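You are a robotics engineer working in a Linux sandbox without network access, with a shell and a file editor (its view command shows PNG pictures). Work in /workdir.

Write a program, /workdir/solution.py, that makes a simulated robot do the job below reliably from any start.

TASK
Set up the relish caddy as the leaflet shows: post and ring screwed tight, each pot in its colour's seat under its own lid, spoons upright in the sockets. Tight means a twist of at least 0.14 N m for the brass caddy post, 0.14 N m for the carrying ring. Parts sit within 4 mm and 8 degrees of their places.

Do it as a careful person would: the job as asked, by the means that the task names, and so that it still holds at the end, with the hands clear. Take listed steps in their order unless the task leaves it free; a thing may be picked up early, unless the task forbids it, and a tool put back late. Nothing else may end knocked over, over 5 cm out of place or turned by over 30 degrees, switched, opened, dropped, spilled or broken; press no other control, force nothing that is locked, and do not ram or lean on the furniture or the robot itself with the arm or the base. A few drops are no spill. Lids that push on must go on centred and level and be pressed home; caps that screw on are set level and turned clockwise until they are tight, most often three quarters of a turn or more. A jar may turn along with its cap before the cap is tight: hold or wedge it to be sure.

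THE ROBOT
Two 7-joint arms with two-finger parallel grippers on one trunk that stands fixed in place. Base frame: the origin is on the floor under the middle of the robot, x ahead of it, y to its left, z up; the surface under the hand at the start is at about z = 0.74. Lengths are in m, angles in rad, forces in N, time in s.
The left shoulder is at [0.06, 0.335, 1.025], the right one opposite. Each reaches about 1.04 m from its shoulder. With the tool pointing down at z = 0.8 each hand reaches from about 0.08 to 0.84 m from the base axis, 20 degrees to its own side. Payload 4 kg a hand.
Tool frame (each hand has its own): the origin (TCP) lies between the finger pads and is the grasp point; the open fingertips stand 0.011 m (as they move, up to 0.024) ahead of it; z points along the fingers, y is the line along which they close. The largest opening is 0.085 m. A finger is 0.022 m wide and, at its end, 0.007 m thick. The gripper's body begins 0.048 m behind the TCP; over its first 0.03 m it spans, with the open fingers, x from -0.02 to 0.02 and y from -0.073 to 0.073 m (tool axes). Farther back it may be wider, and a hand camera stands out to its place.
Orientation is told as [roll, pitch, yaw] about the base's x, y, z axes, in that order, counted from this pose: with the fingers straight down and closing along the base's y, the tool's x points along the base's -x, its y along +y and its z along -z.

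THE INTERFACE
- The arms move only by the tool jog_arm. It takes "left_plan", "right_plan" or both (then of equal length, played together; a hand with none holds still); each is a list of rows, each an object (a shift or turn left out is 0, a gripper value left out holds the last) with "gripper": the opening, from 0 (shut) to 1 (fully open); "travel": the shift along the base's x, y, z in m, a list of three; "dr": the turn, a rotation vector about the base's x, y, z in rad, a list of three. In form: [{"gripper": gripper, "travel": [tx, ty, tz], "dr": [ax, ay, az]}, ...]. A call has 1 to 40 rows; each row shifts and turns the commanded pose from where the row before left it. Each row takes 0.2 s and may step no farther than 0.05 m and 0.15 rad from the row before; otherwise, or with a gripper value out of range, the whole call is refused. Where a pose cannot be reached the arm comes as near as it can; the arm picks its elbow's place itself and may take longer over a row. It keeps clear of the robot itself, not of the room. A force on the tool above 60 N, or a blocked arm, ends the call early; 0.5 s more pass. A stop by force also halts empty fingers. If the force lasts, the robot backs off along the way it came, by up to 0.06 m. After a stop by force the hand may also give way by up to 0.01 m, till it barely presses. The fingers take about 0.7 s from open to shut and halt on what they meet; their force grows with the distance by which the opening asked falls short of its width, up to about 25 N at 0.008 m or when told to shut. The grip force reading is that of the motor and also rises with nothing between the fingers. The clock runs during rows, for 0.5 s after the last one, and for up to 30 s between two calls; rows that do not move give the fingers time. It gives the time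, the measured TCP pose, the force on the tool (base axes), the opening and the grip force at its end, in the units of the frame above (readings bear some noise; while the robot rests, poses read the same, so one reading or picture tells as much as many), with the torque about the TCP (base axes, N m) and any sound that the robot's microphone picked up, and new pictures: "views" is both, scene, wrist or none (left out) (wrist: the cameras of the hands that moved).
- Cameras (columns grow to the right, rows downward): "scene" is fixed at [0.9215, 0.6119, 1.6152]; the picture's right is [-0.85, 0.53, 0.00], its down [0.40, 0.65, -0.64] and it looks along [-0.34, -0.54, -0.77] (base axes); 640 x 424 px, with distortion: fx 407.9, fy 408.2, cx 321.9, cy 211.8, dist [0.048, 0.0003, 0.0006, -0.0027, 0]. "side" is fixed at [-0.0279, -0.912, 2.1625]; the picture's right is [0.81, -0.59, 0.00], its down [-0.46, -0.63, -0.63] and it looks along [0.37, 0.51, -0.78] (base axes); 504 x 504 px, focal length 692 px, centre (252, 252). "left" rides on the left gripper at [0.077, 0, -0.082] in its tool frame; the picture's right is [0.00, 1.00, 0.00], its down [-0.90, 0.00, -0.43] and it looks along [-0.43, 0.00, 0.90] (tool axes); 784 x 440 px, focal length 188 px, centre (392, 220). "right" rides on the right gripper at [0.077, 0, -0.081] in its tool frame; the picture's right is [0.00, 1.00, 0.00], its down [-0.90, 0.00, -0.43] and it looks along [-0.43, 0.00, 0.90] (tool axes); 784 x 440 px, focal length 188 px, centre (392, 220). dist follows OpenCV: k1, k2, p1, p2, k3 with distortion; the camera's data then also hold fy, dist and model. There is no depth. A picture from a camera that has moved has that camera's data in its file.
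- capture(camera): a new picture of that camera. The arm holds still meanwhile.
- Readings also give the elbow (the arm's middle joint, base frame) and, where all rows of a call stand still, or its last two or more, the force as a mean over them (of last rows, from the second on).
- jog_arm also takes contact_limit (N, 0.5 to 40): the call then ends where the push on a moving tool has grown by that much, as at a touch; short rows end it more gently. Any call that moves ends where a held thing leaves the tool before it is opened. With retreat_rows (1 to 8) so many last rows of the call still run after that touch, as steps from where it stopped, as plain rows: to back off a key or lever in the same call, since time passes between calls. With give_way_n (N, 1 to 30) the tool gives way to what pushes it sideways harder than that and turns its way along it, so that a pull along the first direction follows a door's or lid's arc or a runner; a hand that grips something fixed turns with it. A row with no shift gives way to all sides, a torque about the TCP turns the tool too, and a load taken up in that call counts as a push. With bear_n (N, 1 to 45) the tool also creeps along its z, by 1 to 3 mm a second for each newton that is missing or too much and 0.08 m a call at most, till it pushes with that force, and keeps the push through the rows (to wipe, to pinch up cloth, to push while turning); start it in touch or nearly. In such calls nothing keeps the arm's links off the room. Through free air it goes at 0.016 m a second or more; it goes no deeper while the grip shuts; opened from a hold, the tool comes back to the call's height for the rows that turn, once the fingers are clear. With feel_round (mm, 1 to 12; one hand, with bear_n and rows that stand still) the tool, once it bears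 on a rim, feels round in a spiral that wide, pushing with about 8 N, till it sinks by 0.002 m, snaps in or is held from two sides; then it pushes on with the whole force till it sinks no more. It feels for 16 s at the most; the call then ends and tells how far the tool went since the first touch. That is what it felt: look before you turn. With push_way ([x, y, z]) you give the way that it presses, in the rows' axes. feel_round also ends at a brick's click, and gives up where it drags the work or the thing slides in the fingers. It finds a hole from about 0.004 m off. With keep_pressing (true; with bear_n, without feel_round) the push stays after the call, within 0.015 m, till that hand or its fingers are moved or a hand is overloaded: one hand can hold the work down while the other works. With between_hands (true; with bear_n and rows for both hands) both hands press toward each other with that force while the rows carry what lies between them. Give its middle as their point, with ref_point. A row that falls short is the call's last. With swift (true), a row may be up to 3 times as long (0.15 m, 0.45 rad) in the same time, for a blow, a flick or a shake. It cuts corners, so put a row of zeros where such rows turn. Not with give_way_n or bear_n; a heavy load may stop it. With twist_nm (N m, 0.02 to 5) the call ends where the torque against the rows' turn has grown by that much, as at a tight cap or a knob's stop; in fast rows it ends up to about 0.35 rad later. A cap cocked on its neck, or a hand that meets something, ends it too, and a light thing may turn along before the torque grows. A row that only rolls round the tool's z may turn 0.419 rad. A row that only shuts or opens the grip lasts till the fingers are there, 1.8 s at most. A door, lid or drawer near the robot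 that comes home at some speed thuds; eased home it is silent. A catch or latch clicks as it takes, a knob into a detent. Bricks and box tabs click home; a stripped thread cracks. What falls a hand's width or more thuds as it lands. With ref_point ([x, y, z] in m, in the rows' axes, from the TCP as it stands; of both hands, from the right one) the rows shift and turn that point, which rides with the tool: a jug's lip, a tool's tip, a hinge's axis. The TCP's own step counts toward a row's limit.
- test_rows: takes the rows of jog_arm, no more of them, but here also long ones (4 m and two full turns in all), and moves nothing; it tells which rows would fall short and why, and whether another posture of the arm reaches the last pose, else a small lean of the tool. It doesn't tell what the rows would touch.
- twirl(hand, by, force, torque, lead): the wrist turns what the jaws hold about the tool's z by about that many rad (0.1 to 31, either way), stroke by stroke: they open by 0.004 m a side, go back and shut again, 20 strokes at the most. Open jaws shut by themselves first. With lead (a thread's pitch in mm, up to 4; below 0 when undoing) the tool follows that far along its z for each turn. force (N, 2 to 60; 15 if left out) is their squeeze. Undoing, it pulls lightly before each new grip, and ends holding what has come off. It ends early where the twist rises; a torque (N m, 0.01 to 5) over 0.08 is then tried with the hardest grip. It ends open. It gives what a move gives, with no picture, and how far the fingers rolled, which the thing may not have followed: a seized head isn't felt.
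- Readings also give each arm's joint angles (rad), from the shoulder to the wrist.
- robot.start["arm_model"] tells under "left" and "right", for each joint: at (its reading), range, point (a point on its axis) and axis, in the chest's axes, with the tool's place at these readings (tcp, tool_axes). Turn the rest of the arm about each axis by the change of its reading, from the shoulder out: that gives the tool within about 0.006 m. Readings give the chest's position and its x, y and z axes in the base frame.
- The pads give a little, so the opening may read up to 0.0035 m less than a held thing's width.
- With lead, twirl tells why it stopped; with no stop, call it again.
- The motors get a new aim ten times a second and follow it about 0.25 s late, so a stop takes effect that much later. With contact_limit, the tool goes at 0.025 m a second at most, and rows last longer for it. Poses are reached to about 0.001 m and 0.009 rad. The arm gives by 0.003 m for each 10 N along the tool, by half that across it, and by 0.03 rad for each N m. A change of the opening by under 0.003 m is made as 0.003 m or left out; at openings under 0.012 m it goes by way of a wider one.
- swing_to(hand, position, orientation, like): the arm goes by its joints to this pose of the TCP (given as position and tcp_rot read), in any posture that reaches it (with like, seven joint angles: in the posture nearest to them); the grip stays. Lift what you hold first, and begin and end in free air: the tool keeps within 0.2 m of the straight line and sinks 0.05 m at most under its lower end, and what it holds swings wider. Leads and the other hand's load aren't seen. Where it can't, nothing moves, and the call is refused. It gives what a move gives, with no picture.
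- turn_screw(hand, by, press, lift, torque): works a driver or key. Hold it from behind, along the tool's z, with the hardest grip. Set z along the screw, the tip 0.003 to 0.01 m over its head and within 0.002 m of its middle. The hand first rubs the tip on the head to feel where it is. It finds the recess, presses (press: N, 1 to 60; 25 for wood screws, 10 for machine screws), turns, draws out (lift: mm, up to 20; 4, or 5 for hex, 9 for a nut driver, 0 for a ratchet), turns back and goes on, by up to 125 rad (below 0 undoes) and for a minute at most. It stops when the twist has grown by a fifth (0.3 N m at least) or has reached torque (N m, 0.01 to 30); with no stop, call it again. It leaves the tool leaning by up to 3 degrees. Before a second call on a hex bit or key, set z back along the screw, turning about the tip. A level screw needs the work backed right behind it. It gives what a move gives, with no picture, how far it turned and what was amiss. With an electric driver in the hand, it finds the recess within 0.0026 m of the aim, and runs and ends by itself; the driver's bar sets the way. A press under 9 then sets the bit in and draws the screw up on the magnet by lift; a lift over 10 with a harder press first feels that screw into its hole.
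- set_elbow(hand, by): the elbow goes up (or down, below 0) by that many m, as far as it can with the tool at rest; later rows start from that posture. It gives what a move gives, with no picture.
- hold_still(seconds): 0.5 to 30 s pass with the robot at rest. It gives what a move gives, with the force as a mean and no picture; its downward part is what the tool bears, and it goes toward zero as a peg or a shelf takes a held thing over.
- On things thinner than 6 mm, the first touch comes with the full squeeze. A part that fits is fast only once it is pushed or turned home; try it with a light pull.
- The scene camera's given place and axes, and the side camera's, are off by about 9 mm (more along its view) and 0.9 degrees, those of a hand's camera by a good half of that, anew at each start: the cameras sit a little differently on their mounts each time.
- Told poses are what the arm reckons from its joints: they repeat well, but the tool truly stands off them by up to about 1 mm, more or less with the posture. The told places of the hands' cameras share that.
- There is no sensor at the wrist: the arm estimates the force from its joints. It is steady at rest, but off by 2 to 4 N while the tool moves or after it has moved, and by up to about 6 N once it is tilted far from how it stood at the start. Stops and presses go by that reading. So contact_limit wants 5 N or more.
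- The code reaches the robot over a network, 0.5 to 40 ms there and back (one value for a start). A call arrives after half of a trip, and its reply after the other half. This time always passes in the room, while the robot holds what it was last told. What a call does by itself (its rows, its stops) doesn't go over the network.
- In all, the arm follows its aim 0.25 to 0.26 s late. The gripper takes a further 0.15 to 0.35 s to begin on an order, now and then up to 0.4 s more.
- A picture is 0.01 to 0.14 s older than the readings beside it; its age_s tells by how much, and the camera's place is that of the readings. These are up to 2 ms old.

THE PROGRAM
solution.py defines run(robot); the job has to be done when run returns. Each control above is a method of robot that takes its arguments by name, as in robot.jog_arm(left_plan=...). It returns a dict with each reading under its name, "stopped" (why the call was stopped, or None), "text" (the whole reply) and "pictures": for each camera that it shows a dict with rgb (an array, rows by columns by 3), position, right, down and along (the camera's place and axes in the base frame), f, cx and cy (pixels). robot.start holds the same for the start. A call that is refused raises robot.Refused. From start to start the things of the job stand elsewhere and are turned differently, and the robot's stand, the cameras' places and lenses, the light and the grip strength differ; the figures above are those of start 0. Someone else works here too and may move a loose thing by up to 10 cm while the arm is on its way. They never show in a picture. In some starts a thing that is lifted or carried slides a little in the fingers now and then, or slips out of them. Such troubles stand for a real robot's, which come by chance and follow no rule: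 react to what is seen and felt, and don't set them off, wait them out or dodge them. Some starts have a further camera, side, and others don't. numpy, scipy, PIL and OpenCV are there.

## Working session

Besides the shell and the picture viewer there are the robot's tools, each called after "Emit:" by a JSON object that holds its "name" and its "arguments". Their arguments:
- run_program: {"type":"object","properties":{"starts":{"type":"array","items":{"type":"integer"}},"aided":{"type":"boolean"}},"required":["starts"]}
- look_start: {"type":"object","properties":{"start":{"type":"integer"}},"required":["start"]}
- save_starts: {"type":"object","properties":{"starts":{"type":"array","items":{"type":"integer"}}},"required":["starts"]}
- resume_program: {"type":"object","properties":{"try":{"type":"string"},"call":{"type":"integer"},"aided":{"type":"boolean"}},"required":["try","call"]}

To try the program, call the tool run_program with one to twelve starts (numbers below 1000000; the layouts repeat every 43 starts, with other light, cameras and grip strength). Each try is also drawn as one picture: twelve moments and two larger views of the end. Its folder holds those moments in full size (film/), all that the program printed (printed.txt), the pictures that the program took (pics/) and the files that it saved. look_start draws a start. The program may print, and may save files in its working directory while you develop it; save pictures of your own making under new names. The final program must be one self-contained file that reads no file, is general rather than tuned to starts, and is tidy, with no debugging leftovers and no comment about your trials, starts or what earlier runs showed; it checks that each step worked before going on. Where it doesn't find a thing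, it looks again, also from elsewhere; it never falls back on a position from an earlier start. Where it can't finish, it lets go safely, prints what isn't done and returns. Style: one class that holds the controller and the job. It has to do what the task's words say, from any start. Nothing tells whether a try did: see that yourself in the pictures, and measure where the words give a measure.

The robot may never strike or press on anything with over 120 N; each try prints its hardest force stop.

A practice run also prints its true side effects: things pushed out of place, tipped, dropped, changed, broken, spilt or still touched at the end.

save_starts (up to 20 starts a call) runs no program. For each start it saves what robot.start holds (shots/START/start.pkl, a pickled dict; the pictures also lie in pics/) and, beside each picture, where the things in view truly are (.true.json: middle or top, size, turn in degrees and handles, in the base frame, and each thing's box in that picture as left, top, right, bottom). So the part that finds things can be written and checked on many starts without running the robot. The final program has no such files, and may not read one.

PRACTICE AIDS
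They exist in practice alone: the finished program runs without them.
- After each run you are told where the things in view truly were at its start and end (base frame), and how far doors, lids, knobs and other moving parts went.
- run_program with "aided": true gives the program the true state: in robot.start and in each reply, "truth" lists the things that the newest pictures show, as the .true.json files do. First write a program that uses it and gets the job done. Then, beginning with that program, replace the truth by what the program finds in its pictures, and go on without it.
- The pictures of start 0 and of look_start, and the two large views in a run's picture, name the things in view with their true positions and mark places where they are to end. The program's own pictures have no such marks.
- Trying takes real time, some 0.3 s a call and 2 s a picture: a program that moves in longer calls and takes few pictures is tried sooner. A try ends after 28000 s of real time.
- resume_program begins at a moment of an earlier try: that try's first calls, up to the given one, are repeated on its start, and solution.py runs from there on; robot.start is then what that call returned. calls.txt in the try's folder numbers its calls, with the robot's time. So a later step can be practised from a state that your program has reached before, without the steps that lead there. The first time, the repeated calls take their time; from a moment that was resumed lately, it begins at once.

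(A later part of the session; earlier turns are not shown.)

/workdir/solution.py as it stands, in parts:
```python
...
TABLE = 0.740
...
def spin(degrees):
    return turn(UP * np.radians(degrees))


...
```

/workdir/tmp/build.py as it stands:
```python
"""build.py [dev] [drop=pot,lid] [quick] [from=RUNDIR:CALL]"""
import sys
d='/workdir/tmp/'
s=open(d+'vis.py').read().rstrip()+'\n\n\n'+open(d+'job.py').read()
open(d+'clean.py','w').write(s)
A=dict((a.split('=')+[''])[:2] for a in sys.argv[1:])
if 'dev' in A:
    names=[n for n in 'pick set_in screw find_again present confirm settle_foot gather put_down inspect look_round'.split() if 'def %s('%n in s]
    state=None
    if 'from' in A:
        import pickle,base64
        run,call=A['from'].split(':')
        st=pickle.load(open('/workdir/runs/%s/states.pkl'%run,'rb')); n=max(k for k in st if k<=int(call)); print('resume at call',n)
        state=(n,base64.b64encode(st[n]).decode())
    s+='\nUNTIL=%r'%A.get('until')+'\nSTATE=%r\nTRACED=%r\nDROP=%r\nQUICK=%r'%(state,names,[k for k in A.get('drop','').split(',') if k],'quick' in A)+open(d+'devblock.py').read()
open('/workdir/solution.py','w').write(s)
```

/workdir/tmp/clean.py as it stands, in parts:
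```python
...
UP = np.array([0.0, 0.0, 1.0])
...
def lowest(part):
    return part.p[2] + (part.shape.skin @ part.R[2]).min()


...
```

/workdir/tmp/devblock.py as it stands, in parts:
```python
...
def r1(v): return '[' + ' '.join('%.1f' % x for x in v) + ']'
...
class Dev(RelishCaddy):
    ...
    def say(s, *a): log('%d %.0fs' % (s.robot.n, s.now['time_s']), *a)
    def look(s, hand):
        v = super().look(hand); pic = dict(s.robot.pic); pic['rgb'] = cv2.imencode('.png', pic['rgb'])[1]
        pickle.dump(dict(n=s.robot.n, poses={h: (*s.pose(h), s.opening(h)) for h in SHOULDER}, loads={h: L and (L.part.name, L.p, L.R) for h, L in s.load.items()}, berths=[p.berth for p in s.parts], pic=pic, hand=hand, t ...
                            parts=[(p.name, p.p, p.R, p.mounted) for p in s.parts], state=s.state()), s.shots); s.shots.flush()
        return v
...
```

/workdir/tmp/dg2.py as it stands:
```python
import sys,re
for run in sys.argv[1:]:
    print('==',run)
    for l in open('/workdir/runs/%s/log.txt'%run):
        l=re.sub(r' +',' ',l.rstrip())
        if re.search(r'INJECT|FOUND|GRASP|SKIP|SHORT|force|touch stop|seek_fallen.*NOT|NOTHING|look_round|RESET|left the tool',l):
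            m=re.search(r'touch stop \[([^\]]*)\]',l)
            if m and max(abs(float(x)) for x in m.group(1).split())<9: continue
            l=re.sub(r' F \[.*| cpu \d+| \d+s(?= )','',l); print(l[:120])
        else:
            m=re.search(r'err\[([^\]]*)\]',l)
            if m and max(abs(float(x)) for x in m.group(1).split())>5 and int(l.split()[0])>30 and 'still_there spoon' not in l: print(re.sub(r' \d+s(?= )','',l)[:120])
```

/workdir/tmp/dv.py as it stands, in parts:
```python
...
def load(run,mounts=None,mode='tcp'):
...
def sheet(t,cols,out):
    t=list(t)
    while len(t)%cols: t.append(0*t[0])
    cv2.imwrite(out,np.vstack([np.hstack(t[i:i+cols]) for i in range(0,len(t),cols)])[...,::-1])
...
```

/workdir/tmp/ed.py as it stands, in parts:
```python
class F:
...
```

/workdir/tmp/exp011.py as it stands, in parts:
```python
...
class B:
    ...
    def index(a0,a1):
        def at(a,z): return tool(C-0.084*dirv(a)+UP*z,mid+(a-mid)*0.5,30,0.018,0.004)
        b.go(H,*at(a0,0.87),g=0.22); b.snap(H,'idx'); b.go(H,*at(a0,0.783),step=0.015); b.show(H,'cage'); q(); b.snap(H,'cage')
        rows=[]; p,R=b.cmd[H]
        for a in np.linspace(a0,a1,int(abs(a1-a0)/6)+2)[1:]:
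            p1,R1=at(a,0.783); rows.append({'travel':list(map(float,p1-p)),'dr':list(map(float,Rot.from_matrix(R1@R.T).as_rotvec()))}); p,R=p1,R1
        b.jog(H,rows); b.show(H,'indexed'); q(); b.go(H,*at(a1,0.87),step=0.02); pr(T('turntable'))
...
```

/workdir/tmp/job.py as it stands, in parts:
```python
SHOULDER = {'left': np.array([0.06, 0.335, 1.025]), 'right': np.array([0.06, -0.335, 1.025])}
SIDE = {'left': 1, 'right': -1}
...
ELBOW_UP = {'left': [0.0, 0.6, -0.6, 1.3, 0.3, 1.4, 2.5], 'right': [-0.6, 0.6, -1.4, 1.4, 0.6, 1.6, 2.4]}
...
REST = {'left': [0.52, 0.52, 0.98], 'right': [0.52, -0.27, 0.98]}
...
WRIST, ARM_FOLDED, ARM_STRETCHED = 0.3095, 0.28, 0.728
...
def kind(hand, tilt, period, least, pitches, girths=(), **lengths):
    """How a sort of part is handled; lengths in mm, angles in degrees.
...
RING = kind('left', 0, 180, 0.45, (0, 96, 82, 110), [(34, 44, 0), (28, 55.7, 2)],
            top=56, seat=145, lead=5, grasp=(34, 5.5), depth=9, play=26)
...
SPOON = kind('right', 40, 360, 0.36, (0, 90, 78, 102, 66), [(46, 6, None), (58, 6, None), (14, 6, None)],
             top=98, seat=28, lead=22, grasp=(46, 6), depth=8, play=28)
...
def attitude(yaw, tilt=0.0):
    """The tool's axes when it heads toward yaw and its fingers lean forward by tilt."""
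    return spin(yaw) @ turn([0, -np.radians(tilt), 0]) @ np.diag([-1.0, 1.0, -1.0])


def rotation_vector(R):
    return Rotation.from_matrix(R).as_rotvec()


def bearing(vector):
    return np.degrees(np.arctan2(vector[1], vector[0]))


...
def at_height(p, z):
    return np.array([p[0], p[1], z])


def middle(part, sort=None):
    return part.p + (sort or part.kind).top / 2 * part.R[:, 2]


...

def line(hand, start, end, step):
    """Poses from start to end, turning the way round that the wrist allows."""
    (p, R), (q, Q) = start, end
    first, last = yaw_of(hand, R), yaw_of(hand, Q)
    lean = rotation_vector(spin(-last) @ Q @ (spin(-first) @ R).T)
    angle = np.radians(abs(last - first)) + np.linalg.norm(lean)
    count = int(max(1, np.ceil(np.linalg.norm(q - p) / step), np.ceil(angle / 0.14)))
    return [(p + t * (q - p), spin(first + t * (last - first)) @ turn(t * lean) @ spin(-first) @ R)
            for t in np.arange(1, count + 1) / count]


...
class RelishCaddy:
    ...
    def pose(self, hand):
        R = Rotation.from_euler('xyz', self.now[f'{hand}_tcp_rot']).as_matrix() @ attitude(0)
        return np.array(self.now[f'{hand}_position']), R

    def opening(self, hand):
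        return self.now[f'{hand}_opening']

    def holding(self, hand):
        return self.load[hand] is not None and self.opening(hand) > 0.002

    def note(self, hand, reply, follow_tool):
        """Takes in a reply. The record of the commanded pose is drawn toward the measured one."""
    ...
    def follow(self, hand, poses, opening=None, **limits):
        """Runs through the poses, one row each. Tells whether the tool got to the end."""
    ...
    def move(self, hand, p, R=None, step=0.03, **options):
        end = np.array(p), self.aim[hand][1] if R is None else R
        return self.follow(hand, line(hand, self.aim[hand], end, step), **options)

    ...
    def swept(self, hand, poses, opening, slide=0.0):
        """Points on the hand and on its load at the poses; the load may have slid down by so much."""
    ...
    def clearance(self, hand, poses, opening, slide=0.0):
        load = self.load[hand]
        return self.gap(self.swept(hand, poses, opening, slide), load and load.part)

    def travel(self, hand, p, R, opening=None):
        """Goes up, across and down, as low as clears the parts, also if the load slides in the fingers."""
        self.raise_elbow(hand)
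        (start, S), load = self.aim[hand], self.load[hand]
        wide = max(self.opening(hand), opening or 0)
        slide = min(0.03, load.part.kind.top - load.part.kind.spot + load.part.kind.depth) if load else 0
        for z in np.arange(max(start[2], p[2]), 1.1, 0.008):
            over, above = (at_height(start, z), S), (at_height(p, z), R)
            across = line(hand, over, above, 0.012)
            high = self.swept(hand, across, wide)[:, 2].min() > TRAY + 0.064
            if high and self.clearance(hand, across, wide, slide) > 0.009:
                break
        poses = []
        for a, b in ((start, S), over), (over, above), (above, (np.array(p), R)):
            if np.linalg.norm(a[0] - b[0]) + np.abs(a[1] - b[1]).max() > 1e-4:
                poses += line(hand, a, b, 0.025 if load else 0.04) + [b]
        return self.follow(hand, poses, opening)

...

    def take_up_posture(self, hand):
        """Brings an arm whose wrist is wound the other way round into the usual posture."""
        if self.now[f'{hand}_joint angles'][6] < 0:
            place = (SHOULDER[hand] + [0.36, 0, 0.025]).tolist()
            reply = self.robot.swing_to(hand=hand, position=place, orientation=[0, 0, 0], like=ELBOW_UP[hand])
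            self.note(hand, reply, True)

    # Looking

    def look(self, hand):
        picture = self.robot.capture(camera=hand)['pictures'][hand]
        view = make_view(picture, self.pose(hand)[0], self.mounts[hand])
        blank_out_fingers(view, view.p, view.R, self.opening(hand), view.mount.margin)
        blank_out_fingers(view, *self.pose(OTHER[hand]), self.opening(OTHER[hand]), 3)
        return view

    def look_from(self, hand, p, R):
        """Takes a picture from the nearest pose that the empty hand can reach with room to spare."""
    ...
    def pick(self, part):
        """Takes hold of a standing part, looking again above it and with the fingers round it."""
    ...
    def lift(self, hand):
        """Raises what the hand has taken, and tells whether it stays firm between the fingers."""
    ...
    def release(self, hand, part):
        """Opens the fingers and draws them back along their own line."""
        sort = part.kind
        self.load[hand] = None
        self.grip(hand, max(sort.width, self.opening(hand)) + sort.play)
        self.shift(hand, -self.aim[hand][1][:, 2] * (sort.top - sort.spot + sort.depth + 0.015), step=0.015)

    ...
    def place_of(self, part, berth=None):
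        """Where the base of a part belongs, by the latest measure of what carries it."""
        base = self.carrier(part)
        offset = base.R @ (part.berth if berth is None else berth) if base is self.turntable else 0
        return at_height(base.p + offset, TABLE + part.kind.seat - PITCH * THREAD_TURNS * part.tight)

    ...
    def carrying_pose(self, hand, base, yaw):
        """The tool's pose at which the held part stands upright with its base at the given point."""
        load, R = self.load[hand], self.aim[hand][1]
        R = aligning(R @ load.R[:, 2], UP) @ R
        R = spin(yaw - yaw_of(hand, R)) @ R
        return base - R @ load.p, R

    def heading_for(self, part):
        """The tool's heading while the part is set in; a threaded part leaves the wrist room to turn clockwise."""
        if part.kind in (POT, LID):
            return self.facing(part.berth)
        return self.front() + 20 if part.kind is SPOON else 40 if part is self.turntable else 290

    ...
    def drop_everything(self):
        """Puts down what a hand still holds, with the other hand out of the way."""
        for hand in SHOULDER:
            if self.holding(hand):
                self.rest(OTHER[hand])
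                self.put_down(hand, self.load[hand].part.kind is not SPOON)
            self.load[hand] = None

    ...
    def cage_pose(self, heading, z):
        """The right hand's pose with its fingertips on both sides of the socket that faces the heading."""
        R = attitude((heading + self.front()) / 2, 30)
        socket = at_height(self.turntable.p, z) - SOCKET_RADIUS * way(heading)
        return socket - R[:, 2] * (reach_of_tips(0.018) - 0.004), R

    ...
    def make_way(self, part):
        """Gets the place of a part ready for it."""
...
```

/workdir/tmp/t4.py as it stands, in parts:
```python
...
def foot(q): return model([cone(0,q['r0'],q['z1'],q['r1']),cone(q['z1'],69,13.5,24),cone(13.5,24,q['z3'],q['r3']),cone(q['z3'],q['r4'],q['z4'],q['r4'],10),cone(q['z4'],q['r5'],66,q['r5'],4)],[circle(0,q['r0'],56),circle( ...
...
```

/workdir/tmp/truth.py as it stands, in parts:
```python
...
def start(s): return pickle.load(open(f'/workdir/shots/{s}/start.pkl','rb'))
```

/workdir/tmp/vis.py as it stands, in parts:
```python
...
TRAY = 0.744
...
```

View /workdir/tmp/a.png

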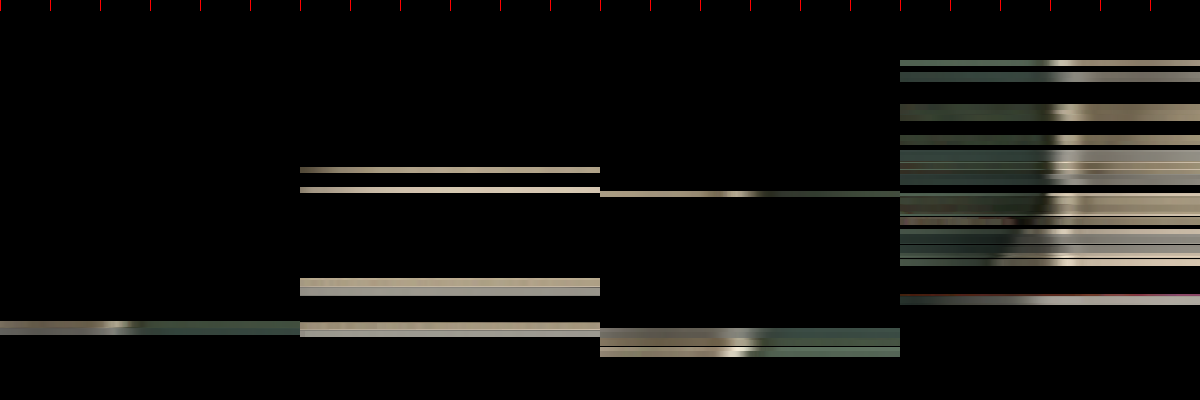

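```bash
cd /workdir/tmp; cp job.py job_v20.py; cp vis.py vis_v20.py; cat ed.py; grep -n "out of reach" ../runs/020_start14/log.txt | head -4 | cut -c1-330; grep -c "out of reach" ../runs/019*/log.txt; grep -h "out of reach" ../runs/019*/log.txt | cut -c1-250 | head; python3 - <<'E'
from ed import F
e=F('job.py')
e('''def line(hand, start, end, step):''','''def drawn_in(hand, p, R):
    """The pose, drawn toward the shoulder by as much as it lies beyond the arm's reach."""
    arm = p - WRIST * R[:, 2] - SHOULDER[hand]
    share = np.sqrt(ARM_STRETCHED ** 2 - arm[2] ** 2) / np.linalg.norm(arm[:2])
    return p - max(1 - share, 0) * at_height(arm, 0), R


def line(hand, start, end, step):''')
s=open('job.py').read()
a=s.index('    def travel(self'); b=s.index('    # Looking')
s=s[:a]+'''    def route(self, hand, p, R, opening):
        """Poses that go up, across and down, as low as clears the parts, also if the load slides in the fingers."""
        (start, S), load = self.aim[hand], self.load[hand]
        wide, low = max(self.opening(hand), opening or 0), max(start[2], p[2])
        slide = min(0.03, load.part.kind.top - load.part.kind.spot + load.part.kind.depth) if load else 0
        for z in np.arange(low, max(low, 1.1) + 0.004, 0.008):
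            over, above = (at_height(start, z), S), (at_height(p, z), R)
            across = [drawn_in(hand, *pose) for pose in line(hand, over, above, 0.012)]
            high = self.swept(hand, across, wide)[:, 2].min() > TRAY + 0.064
            if high and self.clearance(hand, across, wide, slide) > 0.009:
                break
        step = 0.025 if load else 0.04
        across = [drawn_in(hand, *pose) for pose in [over, over] + line(hand, over, above, step) + [above]]
        corners = [(start, S)] + across + [(p, R), (p, R)]
        return [pose for a, b in zip(corners, corners[1:]) for pose in line(hand, a, b, step + 0.001)]

    def travel(self, hand, p, R, opening=None):
        """Goes to a pose. An arm that jams or winds its wrist the wrong way starts afresh from its usual posture."""
        arrived = self.follow(hand, self.route(hand, p, R, opening), opening)
        jammed = not arrived and not self.now['stopped']
        wound = self.now[f'{hand}_joint angles'][5] < 0 and R[2, 0] < 0.1 and not self.load[hand]
        if (jammed or wound) and self.take_up_posture(hand):
            arrived = self.follow(hand, self.route(hand, p, R, opening), opening)
        return arrived

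    def rest(self, hand):
        if np.linalg.norm(self.aim[hand][0] - REST[hand]) > 0.01:
            self.travel(hand, REST[hand], attitude(130 * SIDE[hand], -45))

    def take_up_posture(self, hand):
        """Raises the hand clear of the parts and swings the arm into its usual posture."""
        p, R = self.aim[hand]
        self.move(hand, *drawn_in(hand, at_height(p, max(p[2], 1.03)), R))
        if self.pose(hand)[0][2] < 0.99:
            return False
        place = (SHOULDER[hand] + [0.36, 0, 0.025]).tolist()
        try:
            reply = self.robot.swing_to(hand=hand, position=place, orientation=[0, 0, 0], like=ELBOW_UP[hand])
        except self.robot.Refused:
            return False
        self.note(hand, reply, True)
        return True

'''+s[b:]
open('job.py','w').write(s)
E
```

```text
class F:
    def __init__(s,n): s.p='/workdir/tmp/'+n; s.s=open(s.p).read()
    def __call__(s,a,b):
        assert s.s.count(a)==1,(s.s.count(a),a); s.s=s.s.replace(a,b); open(s.p,'w').write(s.s)
38:   | 68 set_elbow right hand out of reach, approached as far as the arm can: row 1
55:   | 97 jog_arm right hand out of reach, approached as far as the arm can: row 4 (row 4: joint 6, 7 at its end (1 is at the shoulder); short by 0.003 m and 0.017 rad)
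57:   | 98 jog_arm right hand out of reach, approached as far as the arm can: row 40 (row 40: joint 6, 7 at its end (1 is at the shoulder); short by 0.004 m and 0.017 rad)
59:   | 100 jog_arm right hand out of reach, approached as far as the arm can: row 1 (row 1: joint 6, 7 at its end (1 is at the shoulder); short by 0.014 m and 0.105 rad)
../runs/019_start10/log.txt:2
../runs/019_start11/log.txt:5
../runs/019_start12/log.txt:3
../runs/019_start13/log.txt:1
../runs/019_start8/log.txt:5
   | 569 jog_arm right hand out of reach, approached as far as the arm can: row 22 (row 22: joint 4 at its end (1 is at the shoulder); short by 0.008 m and 0.052 rad)
   | 571 jog_arm right hand out of reach, approached as far as the arm can: row 2 (row 2: joint 4 at its end (1 is at the shoulder); short by 0.012 m and 0.035 rad)
   | 29 set_elbow left hand out of reach, approached as far as the arm can: row 1
   | 555 jog_arm right hand out of reach, approached as far as the arm can: row 6 (row 6: joint 4 at its end (1 is at the shoulder); short by 0.012 m and 0.017 rad)
   | 588 jog_arm left hand out of reach, approached as far as the arm can: row 3 (row 3: joint 4 at its end (1 is at the shoulder); short by 0.027 m and 0.0 rad)
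   | 590 jog_arm left hand out of reach, approached as far as the arm can: row 1 (row 1: joint 4 at its end (1 is at the shoulder); short by 0.018 m and 0.0 rad)
   | 592 jog_arm left hand out of reach, approached as far as the arm can: row 1 (row 1: joint 4 at its end (1 is at the shoulder); short by 0.026 m and 0.0 rad)
   | 25 set_elbow left hand out of reach, approached as far as the arm can: row 1
   | 153 set_elbow left hand out of reach, approached as far as the arm can: row 1
   | 617 jog_arm right hand out of reach, approached as far as the arm can: row 7 (row 7: joint 4 at its end (1 is at the shoulder); short by 0.036 m and 0.017 rad)
```

```bash
cd /workdir/tmp; python3 - <<'E'
from ed import F
e=F('job.py')
e('''        step = 0.025 if load else 0.04
        across = [drawn_in(hand, *pose) for pose in [over, over] + line(hand, over, above, step) + [above]]
        corners = [(start, S)] + across + [(p, R), (p, R)]
        return [pose for a, b in zip(corners, corners[1:]) for pose in line(hand, a, b, step + 0.001)]
''','''        step, poses = 0.025 if load else 0.04, []
        across = [drawn_in(hand, *pose) for pose in [over] + line(hand, over, above, step)]
        for leg in [(start, S), across[0]], across, [across[-1], (p, R)]:
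            if not all(np.allclose(a, b, atol=1e-4) for a, b in zip(leg[0], leg[-1])):
                poses += [pose for a, b in zip(leg, leg[1:]) for pose in line(hand, a, b, step + 0.001)] + leg[-1:]
        return poses or [(p, R)]
''')
e('''REST = {'left': [0.52, 0.52, 0.98], 'right': [0.52, -0.27, 0.98]}''','''REST = {'left': np.array([0.52, 0.52, 0.98]), 'right': np.array([0.52, -0.27, 0.98])}''')
e('''        for hand in SHOULDER:
            self.take_up_posture(hand)
''','''        for hand in SHOULDER:
            if self.now[f'{hand}_joint angles'][6] < 0:
                self.take_up_posture(hand)
''')
e('''        p = np.array(p)
        for _ in range(120):
            arm = p - WRIST * R[:, 2] - SHOULDER[hand]
            if np.linalg.norm(arm) > ARM_STRETCHED:
                p[:2] -= 0.01 * arm[:2]
            elif self.clearance(hand, [(p, R)], 0) < 0.018 or p[2] < TRAY + 0.09:
                p[2] += 0.004
            else:
                break
        self.travel(hand, p, R, 0)
''','''        for z in max(p[2], TRAY + 0.09) + np.arange(50) * 0.004:
            pose = drawn_in(hand, at_height(p, z), R)
            if self.clearance(hand, [pose], 0) > 0.018:
                break
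        self.travel(hand, *pose, 0)
''')
e('''            self.travel(hand, planned + hover, R, sort.width + sort.play)
            view = self.look(hand)
''','''            if not self.travel(hand, planned + hover, R, sort.width + sort.play):
                return False
            view = self.look(hand)
''')
e('''        self.travel(hand, hold.p + back, hold.R, hold.opening)
        if self.move(''','''        if not self.travel(hand, hold.p + back, hold.R, hold.opening):
            self.failed_holds.append(hold)
            return
        if self.move(''')
e('''        self.travel(hand, p + 0.035 * UP, R)
        if self.holding(hand):
            self.move(hand, p - 0.008 * UP, R, 0.004, contact_limit=7)
        self.release(hand, part)
''','''        if not self.travel(hand, p + 0.035 * UP, R):
            p, R = self.aim[hand][0] + (TRAY - lowest(part)) * UP, self.aim[hand][1]
        if self.holding(hand):
            self.move(hand, p - 0.008 * UP, R, 0.004, contact_limit=7)
        self.release(hand, part)
''')
e('''            self.travel(hand, *self.cage_pose(start, low + 0.045), 0.026)
            if self.move(hand, *self.cage_pose(start, low), 0.005, contact_limit=8):
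''','''            if not self.travel(hand, *self.cage_pose(start, low + 0.045), 0.026):
                continue
            if self.move(hand, *self.cage_pose(start, low), 0.005, contact_limit=8):
''')
e('''        try:
            self.drop_everything()
        except (RuntimeError, self.robot.Refused) as trouble:
            print('Trouble while putting down:', trouble)
        for hand in SHOULDER:
            self.rest(hand)
''','''        for step in self.drop_everything, lambda: self.rest('right'), lambda: self.rest('left'):
            try:
                step()
            except (RuntimeError, self.robot.Refused) as trouble:
                print('Trouble while letting go:', trouble)
''')
d=F('devblock.py')
d('''    skipped = False
''','''    def take_up_posture(s, hand):
        s.say('  RESET', hand, s.now[hand + '_joint angles'], traceback.extract_stack()[-4].name); ok = super().take_up_posture(hand); s.say('  RESET done', ok, s.now[hand + '_joint angles']); return ok
    skipped = False
''')
d('''        ok = super().follow(hand, poses, opening, **lim); L = s.load[hand]
''','''        ok = super().follow(hand, poses, opening, **lim); L = s.load[hand]
        if s.now[hand + '_joint angles'][5] < 0.1 and len(poses) > 3: s.say('  q6', hand, s.now[hand + '_joint angles'], 'tilt %.0f' % -np.degrees(np.arcsin(s.aim[hand][1][2, 0])))
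''')
E
python3 build.py dev
```

```text
(no output)
```

Emit:
{"name": "run_program", "arguments": {"starts": [14,21,22,24,25,26], "aided": true}}

```text
start 14: the program ran to its end; ended at 1011 s after 530 calls; force stops 0; side effects: none; picture: runs/022_start14/film.png
truly, at the start (base frame, m): caddy foot middle [0.537, 0.226, 0.773], turned 35.0 degrees; caddy turntable middle [0.611, 0.575, 0.761], turned -56.0 degrees; red relish pot middle [0.63, -0.098, 0.771], turned -90.0 degrees; red pot lid middle [0.54, -0.022, 0.759], turned -90.0 degrees; green relish pot middle [0.63, 0.054, 0.771], turned -90.0 degrees; green pot lid middle [0.54, -0.174, 0.759], turned -90.0 degrees; yellow relish pot middle [0.63, -0.174, 0.771], turned -90.0 degrees; yellow pot lid middle [0.54, 0.054, 0.759], turned -90.0 degrees; blue relish pot middle [0.63, -0.022, 0.771], turned -90.0 degrees; blue pot lid middle [0.54, -0.098, 0.759], turned -90.0 degrees; relish spoon middle [0.712, 0.03, 0.793], turned -90.0 degrees; relish spoon middle [0.712, -0.03, 0.793], turned -90.0 degrees; relish spoon middle [0.712, -0.09, 0.793], turned -90.0 degrees; relish spoon middle [0.712, -0.15, 0.793], turned -90.0 degrees; brass caddy post middle [0.683, 0.424, 0.791], turned -91.0 degrees; carrying ring middle [0.533, 0.427, 0.771], turned -91.0 degrees
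truly, at the end (base frame, m): caddy foot middle [0.537, 0.226, 0.773], turned 35.0 degrees; caddy turntable middle [0.537, 0.226, 0.777], turned 168.0 degrees; red relish pot middle [0.589, 0.259, 0.795], turned 120.0 degrees; red pot lid middle [0.589, 0.258, 0.831], turned 120.0 degrees; green relish pot middle [0.505, 0.277, 0.795], turned -151.0 degrees; green pot lid middle [0.506, 0.276, 0.831], turned -152.0 degrees; yellow relish pot middle [0.486, 0.194, 0.795], turned -56.0 degrees; yellow pot lid middle [0.487, 0.195, 0.831], turned -56.0 degrees; blue relish pot middle [0.57, 0.175, 0.795], turned 31.0 degrees; blue pot lid middle [0.569, 0.174, 0.831], turned 33.0 degrees; relish spoon middle [0.452, 0.242, 0.817], turned -136.0 degrees; relish spoon middle [0.551, 0.309, 0.817], turned 134.0 degrees; relish spoon middle [0.621, 0.211, 0.817], turned 48.0 degrees; relish spoon middle [0.521, 0.144, 0.817], turned -35.0 degrees; brass caddy post middle [0.537, 0.226, 0.843], turned 169.0 degrees; carrying ring middle [0.537, 0.226, 0.909], turned 105.0 degrees
The caddy is set up.
real 1378 cpu 67 MB 265

start 21: the program ran to its end; ended at 999 s after 514 calls; force stops 0; side effects: none; picture: runs/022_start21/film.png
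truly, at the start (base frame, m): caddy foot middle [0.683, 0.136, 0.773], turned 137.0 degrees; caddy turntable middle [0.669, 0.495, 0.761], turned -55.0 degrees; red relish pot middle [0.682, -0.198, 0.771], turned -87.0 degrees; red pot lid middle [0.589, -0.127, 0.759], turned -87.0 degrees; green relish pot middle [0.675, -0.047, 0.771], turned -87.0 degrees; green pot lid middle [0.596, -0.279, 0.759], turned -87.0 degrees; yellow relish pot middle [0.686, -0.274, 0.771], turned -87.0 degrees; yellow pot lid middle [0.585, -0.051, 0.759], turned -87.0 degrees; blue relish pot middle [0.679, -0.123, 0.771], turned -87.0 degrees; blue pot lid middle [0.593, -0.203, 0.759], turned -87.0 degrees; relish spoon middle [0.758, -0.067, 0.793], turned -87.0 degrees; relish spoon middle [0.761, -0.126, 0.793], turned -87.0 degrees; relish spoon middle [0.764, -0.186, 0.793], turned -87.0 degrees; relish spoon middle [0.767, -0.246, 0.793], turned -87.0 degrees; brass caddy post middle [0.745, 0.345, 0.791], turned -90.0 degrees; carrying ring middle [0.595, 0.344, 0.771], turned -90.0 degrees
truly, at the end (base frame, m): caddy foot middle [0.683, 0.136, 0.773], turned 137.0 degrees; caddy turntable middle [0.683, 0.135, 0.777], turned 156.0 degrees; red relish pot middle [0.74, 0.156, 0.795], turned 116.0 degrees; red pot lid middle [0.741, 0.156, 0.831], turned 112.0 degrees; green relish pot middle [0.663, 0.192, 0.795], turned -160.0 degrees; green pot lid middle [0.663, 0.191, 0.831], turned -160.0 degrees; yellow relish pot middle [0.627, 0.115, 0.795], turned -67.0 degrees; yellow pot lid middle [0.628, 0.115, 0.831], turned -63.0 degrees; blue relish pot middle [0.704, 0.079, 0.795], turned 22.0 degrees; blue pot lid middle [0.704, 0.078, 0.831], turned 28.0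 degrees; relish spoon middle [0.604, 0.17, 0.817], turned -125.0 degrees; relish spoon middle [0.714, 0.212, 0.817], turned 145.0 degrees; relish spoon middle [0.761, 0.104, 0.817], turned 42.0 degrees; relish spoon middle [0.651, 0.06, 0.817], turned -41.0 degrees; brass caddy post middle [0.683, 0.136, 0.843], turned 171.0 degrees; carrying ring middle [0.683, 0.136, 0.909], turned 111.0 degrees
The caddy is set up.
real 1309 cpu 64 MB 265

start 22: the program ran to its end; ended at 1063 s after 560 calls; force stops 0; side effects: none; picture: runs/022_start22/film.png
truly, at the start (base frame, m): caddy foot middle [0.629, 0.167, 0.773], turned -9.0 degrees; caddy turntable middle [0.594, 0.494, 0.761], turned -51.0 degrees; red relish pot middle [0.63, -0.148, 0.771], turned -90.0 degrees; red pot lid middle [0.54, -0.072, 0.759], turned -90.0 degrees; green relish pot middle [0.63, 0.004, 0.771], turned -90.0 degrees; green pot lid middle [0.54, -0.224, 0.759], turned -90.0 degrees; yellow relish pot middle [0.63, -0.224, 0.771], turned -90.0 degrees; yellow pot lid middle [0.54, 0.004, 0.759], turned -90.0 degrees; blue relish pot middle [0.63, -0.072, 0.771], turned -90.0 degrees; blue pot lid middle [0.54, -0.148, 0.759], turned -90.0 degrees; relish spoon middle [0.712, -0.02, 0.793], turned -90.0 degrees; relish spoon middle [0.712, -0.08, 0.793], turned -90.0 degrees; relish spoon middle [0.712, -0.14, 0.793], turned -90.0 degrees; relish spoon middle [0.712, -0.2, 0.793], turned -90.0 degrees; brass caddy post middle [0.68, 0.35, 0.791], turned -86.0 degrees; carrying ring middle [0.531, 0.339, 0.771], turned -86.0 degrees
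truly, at the end (base frame, m): caddy foot middle [0.629, 0.167, 0.773], turned -9.0 degrees; caddy turntable middle [0.629, 0.167, 0.777], turned 160.0 degrees; red relish pot middle [0.685, 0.192, 0.795], turned 119.0 degrees; red pot lid middle [0.685, 0.191, 0.831], turned 124.0 degrees; green relish pot middle [0.605, 0.222, 0.795], turned -178.0 degrees; green pot lid middle [0.606, 0.222, 0.831], turned -160.0 degrees; yellow relish pot middle [0.574, 0.142, 0.795], turned -66.0 degrees; yellow pot lid middle [0.575, 0.143, 0.831], turned -64.0 degrees; blue relish pot middle [0.655, 0.112, 0.795], turned 23.0 degrees; blue pot lid middle [0.654, 0.111, 0.831], turned 24.0 degrees; relish spoon middle [0.548, 0.194, 0.817], turned -143.0 degrees; relish spoon middle [0.655, 0.245, 0.817], turned 127.0 degrees; relish spoon middle [0.711, 0.141, 0.817], turned 38.0 degrees; relish spoon middle [0.599, 0.089, 0.817], turned -44.0 degrees; brass caddy post middle [0.629, 0.167, 0.843], turned 174.0 degrees; carrying ring middle [0.629, 0.167, 0.909], turned 110.0 degrees
The caddy is set up.
real 1424 cpu 71 MB 284

start 24: the program ran to its end; ended at 1066 s after 542 calls; force stops 0; side effects: none; picture: runs/022_start24/film.png
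truly, at the start (base frame, m): caddy foot middle [0.597, 0.232, 0.773], turned 155.0 degrees; caddy turntable middle [0.611, 0.555, 0.761], turned -56.0 degrees; red relish pot middle [0.63, -0.098, 0.771], turned -90.0 degrees; red pot lid middle [0.54, -0.022, 0.759], turned -90.0 degrees; green relish pot middle [0.63, 0.054, 0.771], turned -90.0 degrees; green pot lid middle [0.54, -0.174, 0.759], turned -90.0 degrees; yellow relish pot middle [0.63, -0.174, 0.771], turned -90.0 degrees; yellow pot lid middle [0.54, 0.054, 0.759], turned -90.0 degrees; blue relish pot middle [0.63, -0.022, 0.771], turned -90.0 degrees; blue pot lid middle [0.54, -0.098, 0.759], turned -90.0 degrees; relish spoon middle [0.712, 0.03, 0.793], turned -90.0 degrees; relish spoon middle [0.712, -0.03, 0.793], turned -90.0 degrees; relish spoon middle [0.712, -0.09, 0.793], turned -90.0 degrees; relish spoon middle [0.712, -0.15, 0.793], turned -90.0 degrees; brass caddy post middle [0.682, 0.404, 0.791], turned -91.0 degrees; carrying ring middle [0.532, 0.407, 0.771], turned -91.0 degrees
truly, at the end (base frame, m): caddy foot middle [0.597, 0.232, 0.773], turned 155.0 degrees; caddy turntable middle [0.598, 0.232, 0.777], turned 165.0 degrees; red relish pot middle [0.651, 0.261, 0.795], turned 117.0 degrees; red pot lid middle [0.652, 0.26, 0.831], turned 119.0 degrees; green relish pot middle [0.569, 0.285, 0.795], turned -179.0 degrees; green pot lid middle [0.57, 0.284, 0.831], turned -154.0 degrees; yellow relish pot middle [0.545, 0.203, 0.795], turned -61.0 degrees; yellow pot lid middle [0.545, 0.204, 0.831], turned -61.0 degrees; blue relish pot middle [0.627, 0.179, 0.795], turned 59.0 degrees; blue pot lid middle [0.627, 0.178, 0.831], turned 30.0 degrees; relish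 spoon middle [0.518, 0.257, 0.817], turned -139.0 degrees; relish spoon middle [0.618, 0.316, 0.817], turned 131.0 degrees; relish spoon middle [0.68, 0.208, 0.817], turned 54.0 degrees; relish spoon middle [0.576, 0.151, 0.817], turned -38.0 degrees; brass caddy post middle [0.597, 0.232, 0.843], turned 169.0 degrees; carrying ring middle [0.597, 0.232, 0.909], turned 109.0 degrees
The caddy is set up.
real 1371 cpu 68 MB 265

start 25: the program ran to its end; ended at 1054 s after 543 calls; force stops 0; side effects: none; picture: runs/022_start25/film.png
truly, at the start (base frame, m): caddy foot middle [0.639, 0.138, 0.773], turned -107.0 degrees; caddy turntable middle [0.593, 0.467, 0.761], turned -49.0 degrees; red relish pot middle [0.634, -0.202, 0.771], turned -90.0 degrees; red pot lid middle [0.544, -0.126, 0.759], turned -90.0 degrees; green relish pot middle [0.634, -0.05, 0.771], turned -90.0 degrees; green pot lid middle [0.544, -0.278, 0.759], turned -90.0 degrees; yellow relish pot middle [0.634, -0.278, 0.771], turned -90.0 degrees; yellow pot lid middle [0.544, -0.05, 0.759], turned -90.0 degrees; blue relish pot middle [0.634, -0.126, 0.771], turned -90.0 degrees; blue pot lid middle [0.544, -0.202, 0.759], turned -90.0 degrees; relish spoon middle [0.716, -0.074, 0.793], turned -90.0 degrees; relish spoon middle [0.716, -0.134, 0.793], turned -90.0 degrees; relish spoon middle [0.716, -0.194, 0.793], turned -90.0 degrees; relish spoon middle [0.716, -0.254, 0.793], turned -90.0 degrees; brass caddy post middle [0.683, 0.326, 0.791], turned -84.0 degrees; carrying ring middle [0.534, 0.31, 0.771], turned -84.0 degrees
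truly, at the end (base frame, m): caddy foot middle [0.639, 0.139, 0.773], turned -110.0 degrees; caddy turntable middle [0.639, 0.139, 0.777], turned 158.0 degrees; red relish pot middle [0.695, 0.162, 0.795], turned 111.0 degrees; red pot lid middle [0.696, 0.161, 0.831], turned 111.0 degrees; green relish pot middle [0.617, 0.195, 0.795], turned -161.0 degrees; green pot lid middle [0.618, 0.195, 0.831], turned -160.0 degrees; yellow relish pot middle [0.583, 0.116, 0.795], turned -64.0 degrees; yellow pot lid middle [0.584, 0.117, 0.831], turned -66.0 degrees; blue relish pot middle [0.662, 0.083, 0.795], turned 22.0 degrees; blue pot lid middle [0.662, 0.082, 0.831], turned 22.0 degrees; relish spoon middle [0.559, 0.171, 0.817], turned -123.0 degrees; relish spoon middle [0.668, 0.218, 0.817], turned 147.0 degrees; relish spoon middle [0.719, 0.106, 0.817], turned 41.0 degrees; relish spoon middle [0.608, 0.061, 0.817], turned -46.0 degrees; brass caddy post middle [0.639, 0.139, 0.843], turned 173.0 degrees; carrying ring middle [0.639, 0.139, 0.909], turned 105.0 degrees
The caddy is set up.
real 1408 cpu 70 MB 274

start 26: the program ran to its end; ended at 1009 s after 524 calls; force stops 0; side effects: none; picture: runs/022_start26/film.png
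truly, at the start (base frame, m): caddy foot middle [0.589, 0.112, 0.773], turned 145.0 degrees; caddy turntable middle [0.615, 0.472, 0.761], turned -53.0 degrees; red relish pot middle [0.63, -0.198, 0.771], turned -90.0 degrees; red pot lid middle [0.54, -0.122, 0.759], turned -90.0 degrees; green relish pot middle [0.63, -0.046, 0.771], turned -90.0 degrees; green pot lid middle [0.54, -0.274, 0.759], turned -90.0 degrees; yellow relish pot middle [0.63, -0.274, 0.771], turned -90.0 degrees; yellow pot lid middle [0.54, -0.046, 0.759], turned -90.0 degrees; blue relish pot middle [0.63, -0.122, 0.771], turned -90.0 degrees; blue pot lid middle [0.54, -0.198, 0.759], turned -90.0 degrees; relish spoon middle [0.712, -0.07, 0.793], turned -90.0 degrees; relish spoon middle [0.712, -0.13, 0.793], turned -90.0 degrees; relish spoon middle [0.712, -0.19, 0.793], turned -90.0 degrees; relish spoon middle [0.712, -0.25, 0.793], turned -90.0 degrees; brass caddy post middle [0.696, 0.326, 0.791], turned -88.0 degrees; carrying ring middle [0.547, 0.319, 0.771], turned -88.0 degrees
truly, at the end (base frame, m): caddy foot middle [0.59, 0.111, 0.773], turned 145.0 degrees; caddy turntable middle [0.59, 0.111, 0.777], turned 158.0 degrees; red relish pot middle [0.646, 0.134, 0.795], turned 112.0 degrees; red pot lid middle [0.647, 0.134, 0.831], turned 111.0 degrees; green relish pot middle [0.567, 0.167, 0.795], turned -161.0 degrees; green pot lid middle [0.568, 0.167, 0.831], turned -161.0 degrees; yellow relish pot middle [0.534, 0.088, 0.795], turned -68.0 degrees; yellow pot lid middle [0.534, 0.089, 0.831], turned -67.0 degrees; blue relish pot middle [0.613, 0.055, 0.795], turned 22.0 degrees; blue pot lid middle [0.612, 0.055, 0.831], turned 23.0 degrees; relish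 spoon middle [0.511, 0.139, 0.817], turned -146.0 degrees; relish spoon middle [0.618, 0.19, 0.817], turned 124.0 degrees; relish spoon middle [0.669, 0.083, 0.817], turned 39.0 degrees; relish spoon middle [0.558, 0.032, 0.817], turned -45.0 degrees; brass caddy post middle [0.59, 0.111, 0.843], turned 172.0 degrees; carrying ring middle [0.59, 0.111, 0.909], turned 109.0 degrees
The caddy is set up.
real 1359 cpu 64 MB 264
```

```bash
cd /workdir; python3 tmp/dg2.py 022_start14 022_start21 022_start22 022_start24 022_start25 022_start26 | head -70; grep -c " q6 " runs/022*/log.txt; grep -h " q6 " runs/022*/log.txt | awk '{print $4,$NF}' | sort | uniq -c; grep -h SLID runs/022*/log.txt | cut -c1-100 | head -30
```

```text
== 022_start14
520 look_round
== 022_start21
504 look_round
== 022_start22
164 track green pot NOT 0.20/0.59/1.00 d9.3 err[-34.4 8.4 0.5]
 | 329 jog_arm heard: thud | stopped in row 9 (right hand): the held thing left the tool; the commanded pose is now the 
329 SHORT right [19.0 101.9 0.3] [0.264, 0.773, -0.82, 1.698, 1.319, 0.827, 1.641] o 0.0
333 FOUND red lid [556.4 -5.5 759.0] standing
458 measure_load spoon 2 ok 0.61/0.80/0.35 d1.9 err[-0.9 -1.6 10.1] tilt 0.7/true 4
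467 measure_load spoon 2 ok 0.62/0.80/0.35 d1.2 err[-0.5 -2.2 8.4] tilt 0.7/true 2
475 measure_load spoon 2 ok 0.60/0.80/0.38 d1.5 err[-0.7 -2.1 7.3] tilt 0.4/true 1
550 look_round
== 022_start24
163 track green pot NOT 0.19/0.56/1.00 d7.9 err[-31.0 18.2 0.5]
218 FOUND blue pot [623.5 -25.7 771.5] standing
532 look_round
== 022_start25
533 look_round
== 022_start26
514 look_round
runs/022_start14/log.txt:1
runs/022_start21/log.txt:26
runs/022_start22/log.txt:34
runs/022_start24/log.txt:27
runs/022_start25/log.txt:32
runs/022_start26/log.txt:12
     93 left -45
     35 right -45
      1 right 39
      3 right 40
103 283s   SLID ring [2.6 -0.7 -0.5] tilt 0 at [0.536, 0.225, 0.942]
43 112s   SLID turntable [0.5 0.4 6.0] tilt 0 at [0.638, 0.138, 0.842]
```

```bash
cd /workdir; grep " q6 right" runs/022*/log.txt | grep -v "tilt -45" | cut -c1-150; awk '$1>=446 && $1<=492' runs/022_start22/log.txt | grep -v " q6 " | cut -c1-170; awk '$1>=208 && $1<=222' runs/022_start24/log.txt | cut -c1-170
```

```text
runs/022_start22/log.txt:518 978s   q6 right [0.262, 0.66, -0.445, 1.862, 1.703, 0.086, 1.744] tilt 40
runs/022_start22/log.txt:542 1020s   q6 right [0.36, 0.78, -0.37, 1.719, 1.616, 0.091, 1.834] tilt 39
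runs/022_start22/log.txt:544 1024s   q6 right [0.649, 0.785, 0.091, 1.742, 1.215, -0.199, 2.072] tilt 40
runs/022_start22/log.txt:546 1028s   q6 right [0.534, 0.609, -0.054, 1.874, 1.428, -0.119, 1.92] tilt 40
447 873s      track turntable ok 0.61/0.80/0.51 d0.5 err[0.2 -0.8 0.5] dyaw -0.6
447 873s pick spoon 2
449 876s      track spoon 2 ok 0.68/0.97/1.00 d1.1 err[-0.7 -0.3 -0.0]
452 880s      still_there spoon 2 0.76/0.97/0.97 d[-0.9 0.2 -0.0]  err[-1.6 -0.2 -0.0] tilt 1.0/true 0
454 883s set_in spoon 2
458 890s      track turntable ok 0.56/0.80/0.54 d0.9 err[1.0 -1.2 0.5] dyaw -0.5
458 890s      measure_load spoon 2 ok 0.61/0.80/0.35 d1.9 err[-0.9 -1.6 10.1] tilt 0.7/true 4
462 896s   lower stop [0.3 0.2 9.9] F [0.9, 1.3, 1.8] o 0.006
467 900s      track turntable ok 0.56/0.80/0.54 d0.4 err[0.6 -1.3 0.5] dyaw -0.4
467 900s      measure_load spoon 2 ok 0.62/0.80/0.35 d1.2 err[-0.5 -2.2 8.4] tilt 0.7/true 2
470 906s   lower stop [0.4 0.3 9.0] F [1.1, 1.5, 1.4] o 0.006
475 910s      track turntable ok 0.53/0.80/0.54 d0.2 err[0.4 -1.4 0.5] dyaw 0.2
475 910s      measure_load spoon 2 ok 0.60/0.80/0.38 d1.5 err[-0.7 -2.1 7.3] tilt 0.4/true 1
477 915s   lower stop [0.8 1.0 7.7] F [0.5, -0.6, 1.9] o 0.006
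482 920s      track turntable ok 0.57/0.80/0.55 d0.0 err[0.3 -1.3 0.5] dyaw -0.4
482 920s      measure_load spoon 2 ok 0.68/0.80/0.44 d7.6 err[-0.3 -1.6 0.1] tilt 0.9/true 2
487 926s   lower free [-0.2 0.1 -0.0] F [-0.6, 2.4, 4.8] o 0.006
489 930s confirm spoon 2
210 525s      measure_load blue pot ok 0.67/0.96/0.86 d23.0 err[1.6 -0.2 -0.1]
210 525s put_down
212 532s   touch stop [0.4 -0.3 -7.9] F [-0.7, -0.5, -0.1]
214 534s find_again blue pot
218 539s      seek_fallen blue pot ok 0.77/0.78/1.00 err[0.5 0.3 0.3]
218 539s   FOUND blue pot [623.5 -25.7 771.5] standing cpu 41
218 539s present
218 539s pick blue pot
220 542s      track blue pot ok 0.71/0.96/1.00 d0.2 err[0.4 0.5 0.5]
```

```bash
cd /workdir/tmp; cat > t24.py <<'E'
from dw import *
ims=[]
for st in (19,13,21):
    for cam in ('scene','side'):
        import glob
        f=glob.glob(f'/workdir/shots/{st}/pics/*{cam}.png')
        if f: ims.append(cv2.resize(cv2.imread(f[0])[...,::-1],(640,424)))
sheet(ims[:4],2,'a.png')
E
python3 t24.py
```

```text
(no output)
```

View /workdir/tmp/a.png

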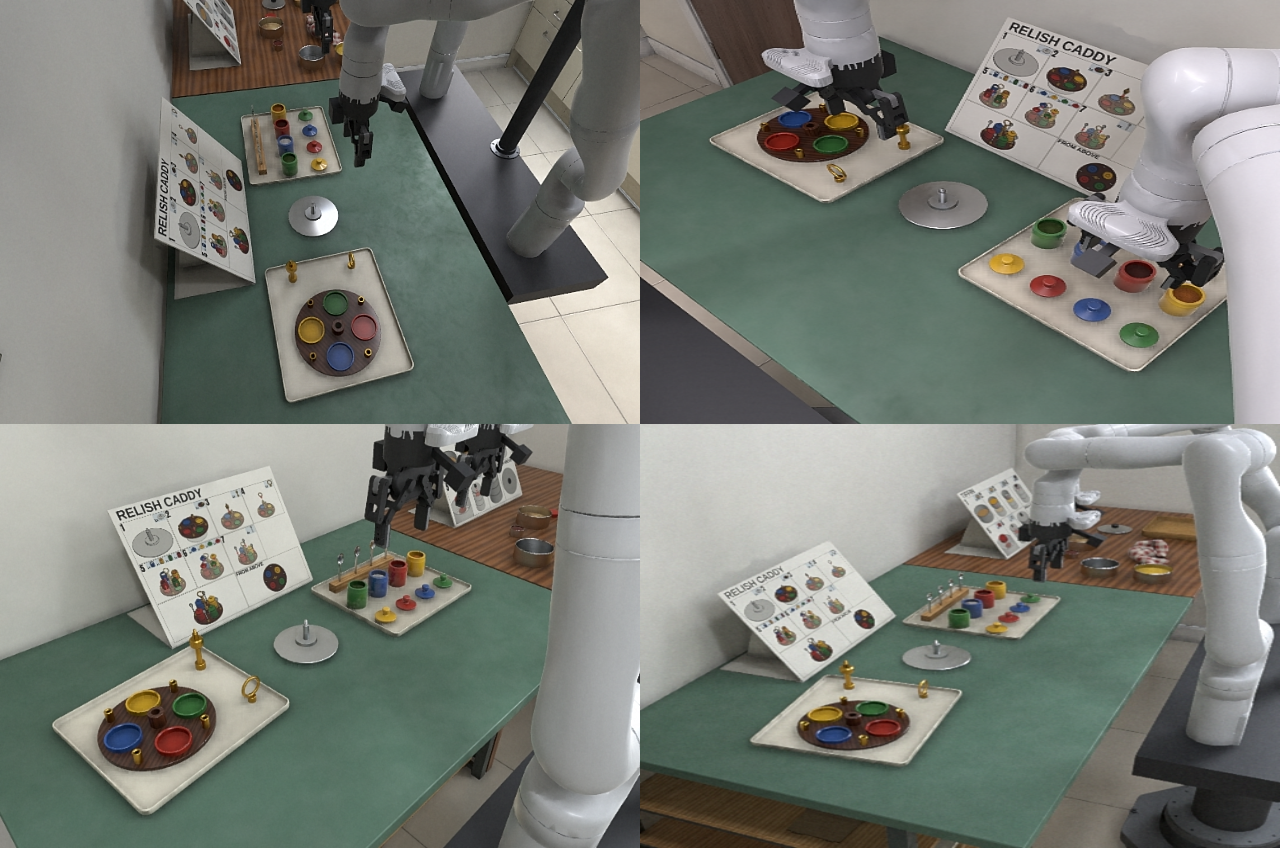

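```bash
cd /workdir/tmp; python3 - <<'E'
from ed import F
e=F('job.py')
e('''            if part.p[2] < TABLE + sort.seat + 0.0025:''','''            if part.p[2] < TABLE + sort.seat + (0.016 if sort is SPOON else 0.0025):''')
E
cat > collect.py <<'E'

class Collect(Dev):
    def screw(s, part):
        s.rest('right'); s.load['left'] = None; part.tight = True; globals()['THREAD_TURNS'] = 0; RING.seat = 0.149
    def pair(s, point, far, height=0.13):
        yaw = bearing(point - SHOULDER['right']) - 15
        R = attitude(yaw - 180, -10) if far else attitude(yaw)
        for side in (-0.055, 0.055):
            s.look_from('right', at_height(point, TRAY + height) + spin(yaw) @ [-0.05 if far else 0.05, side, 0], R)
        return s.robot.n
    def install(s, part):
        if part.kind is not SPOON: return super().install(part)
        rnd = random.Random(str(s.aim['left'][0]) + str(s.robot.n)); hand = 'right'
        s.make_way(part)
        if s.pick(part) and s.lift(hand):
            planned, R = s.carrying_pose(hand, s.place_of(part) + 0.046 * UP, s.heading_for(part))
            poses = s.route(hand, planned, R, None); k = rnd.choice([rnd.randint(0, 5), rnd.randint(0, len(poses) - 1)]); rows = []; p, R = s.aim[hand]
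            for q, Q in poses[:k + 4][:40]:
                rows.append({'travel': (q - p).tolist(), 'dr': rotation_vector(Q @ R.T).tolist()}); p, R = q, Q
            rows[min(max(0, k - 1), len(rows) - 1)]['gripper'] = 0.011 / .085
            s.note(hand, s.robot.jog_arm(right_plan=rows), True); s.load[hand] = None
            s.say('  INJECT drop', part.name, r1(middle(part) * 1000), k, len(poses)); s.robot.hold_still(seconds=2)
        last = middle(part); part.p = None
        a = s.pair(last, False); b = s.pair(last, True)
        old = [middle(q) for q in s.spoons if q.p is not None] + s.__dict__.setdefault('lying', [])
        T = [t for t in s.robot.truth if t['name'] == 'relish spoon' and all(np.linalg.norm(o - t['centre']) > 0.008 for o in old)]
        if T:
            c = np.array(T[0]['centre']); s.lying.append(c)
            s.say('  SAMPLE', [a, b, s.pair(c, False, 0.12), s.pair(c, True, 0.12)], list(np.round(last, 3)), T[0])
        part.done = True
    def assemble(s):
        for group in [s.turntable], [s.post], [s.ring], s.pots, s.lids, s.spoons:
            for part in sorted(group, key=lambda part: np.linalg.norm(part.p - s.foot.p)): s.install(part)
    def inspect(s): return True
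Dev = Collect
E
python3 build.py dev; cat collect.py >> ../solution.py; sed -i 's/^class Collect(Dev):/class Collect(Dev):/' ../solution.py; python3 -c "import ast;ast.parse(open('../solution.py').read())"
```

```text
(no output)
```

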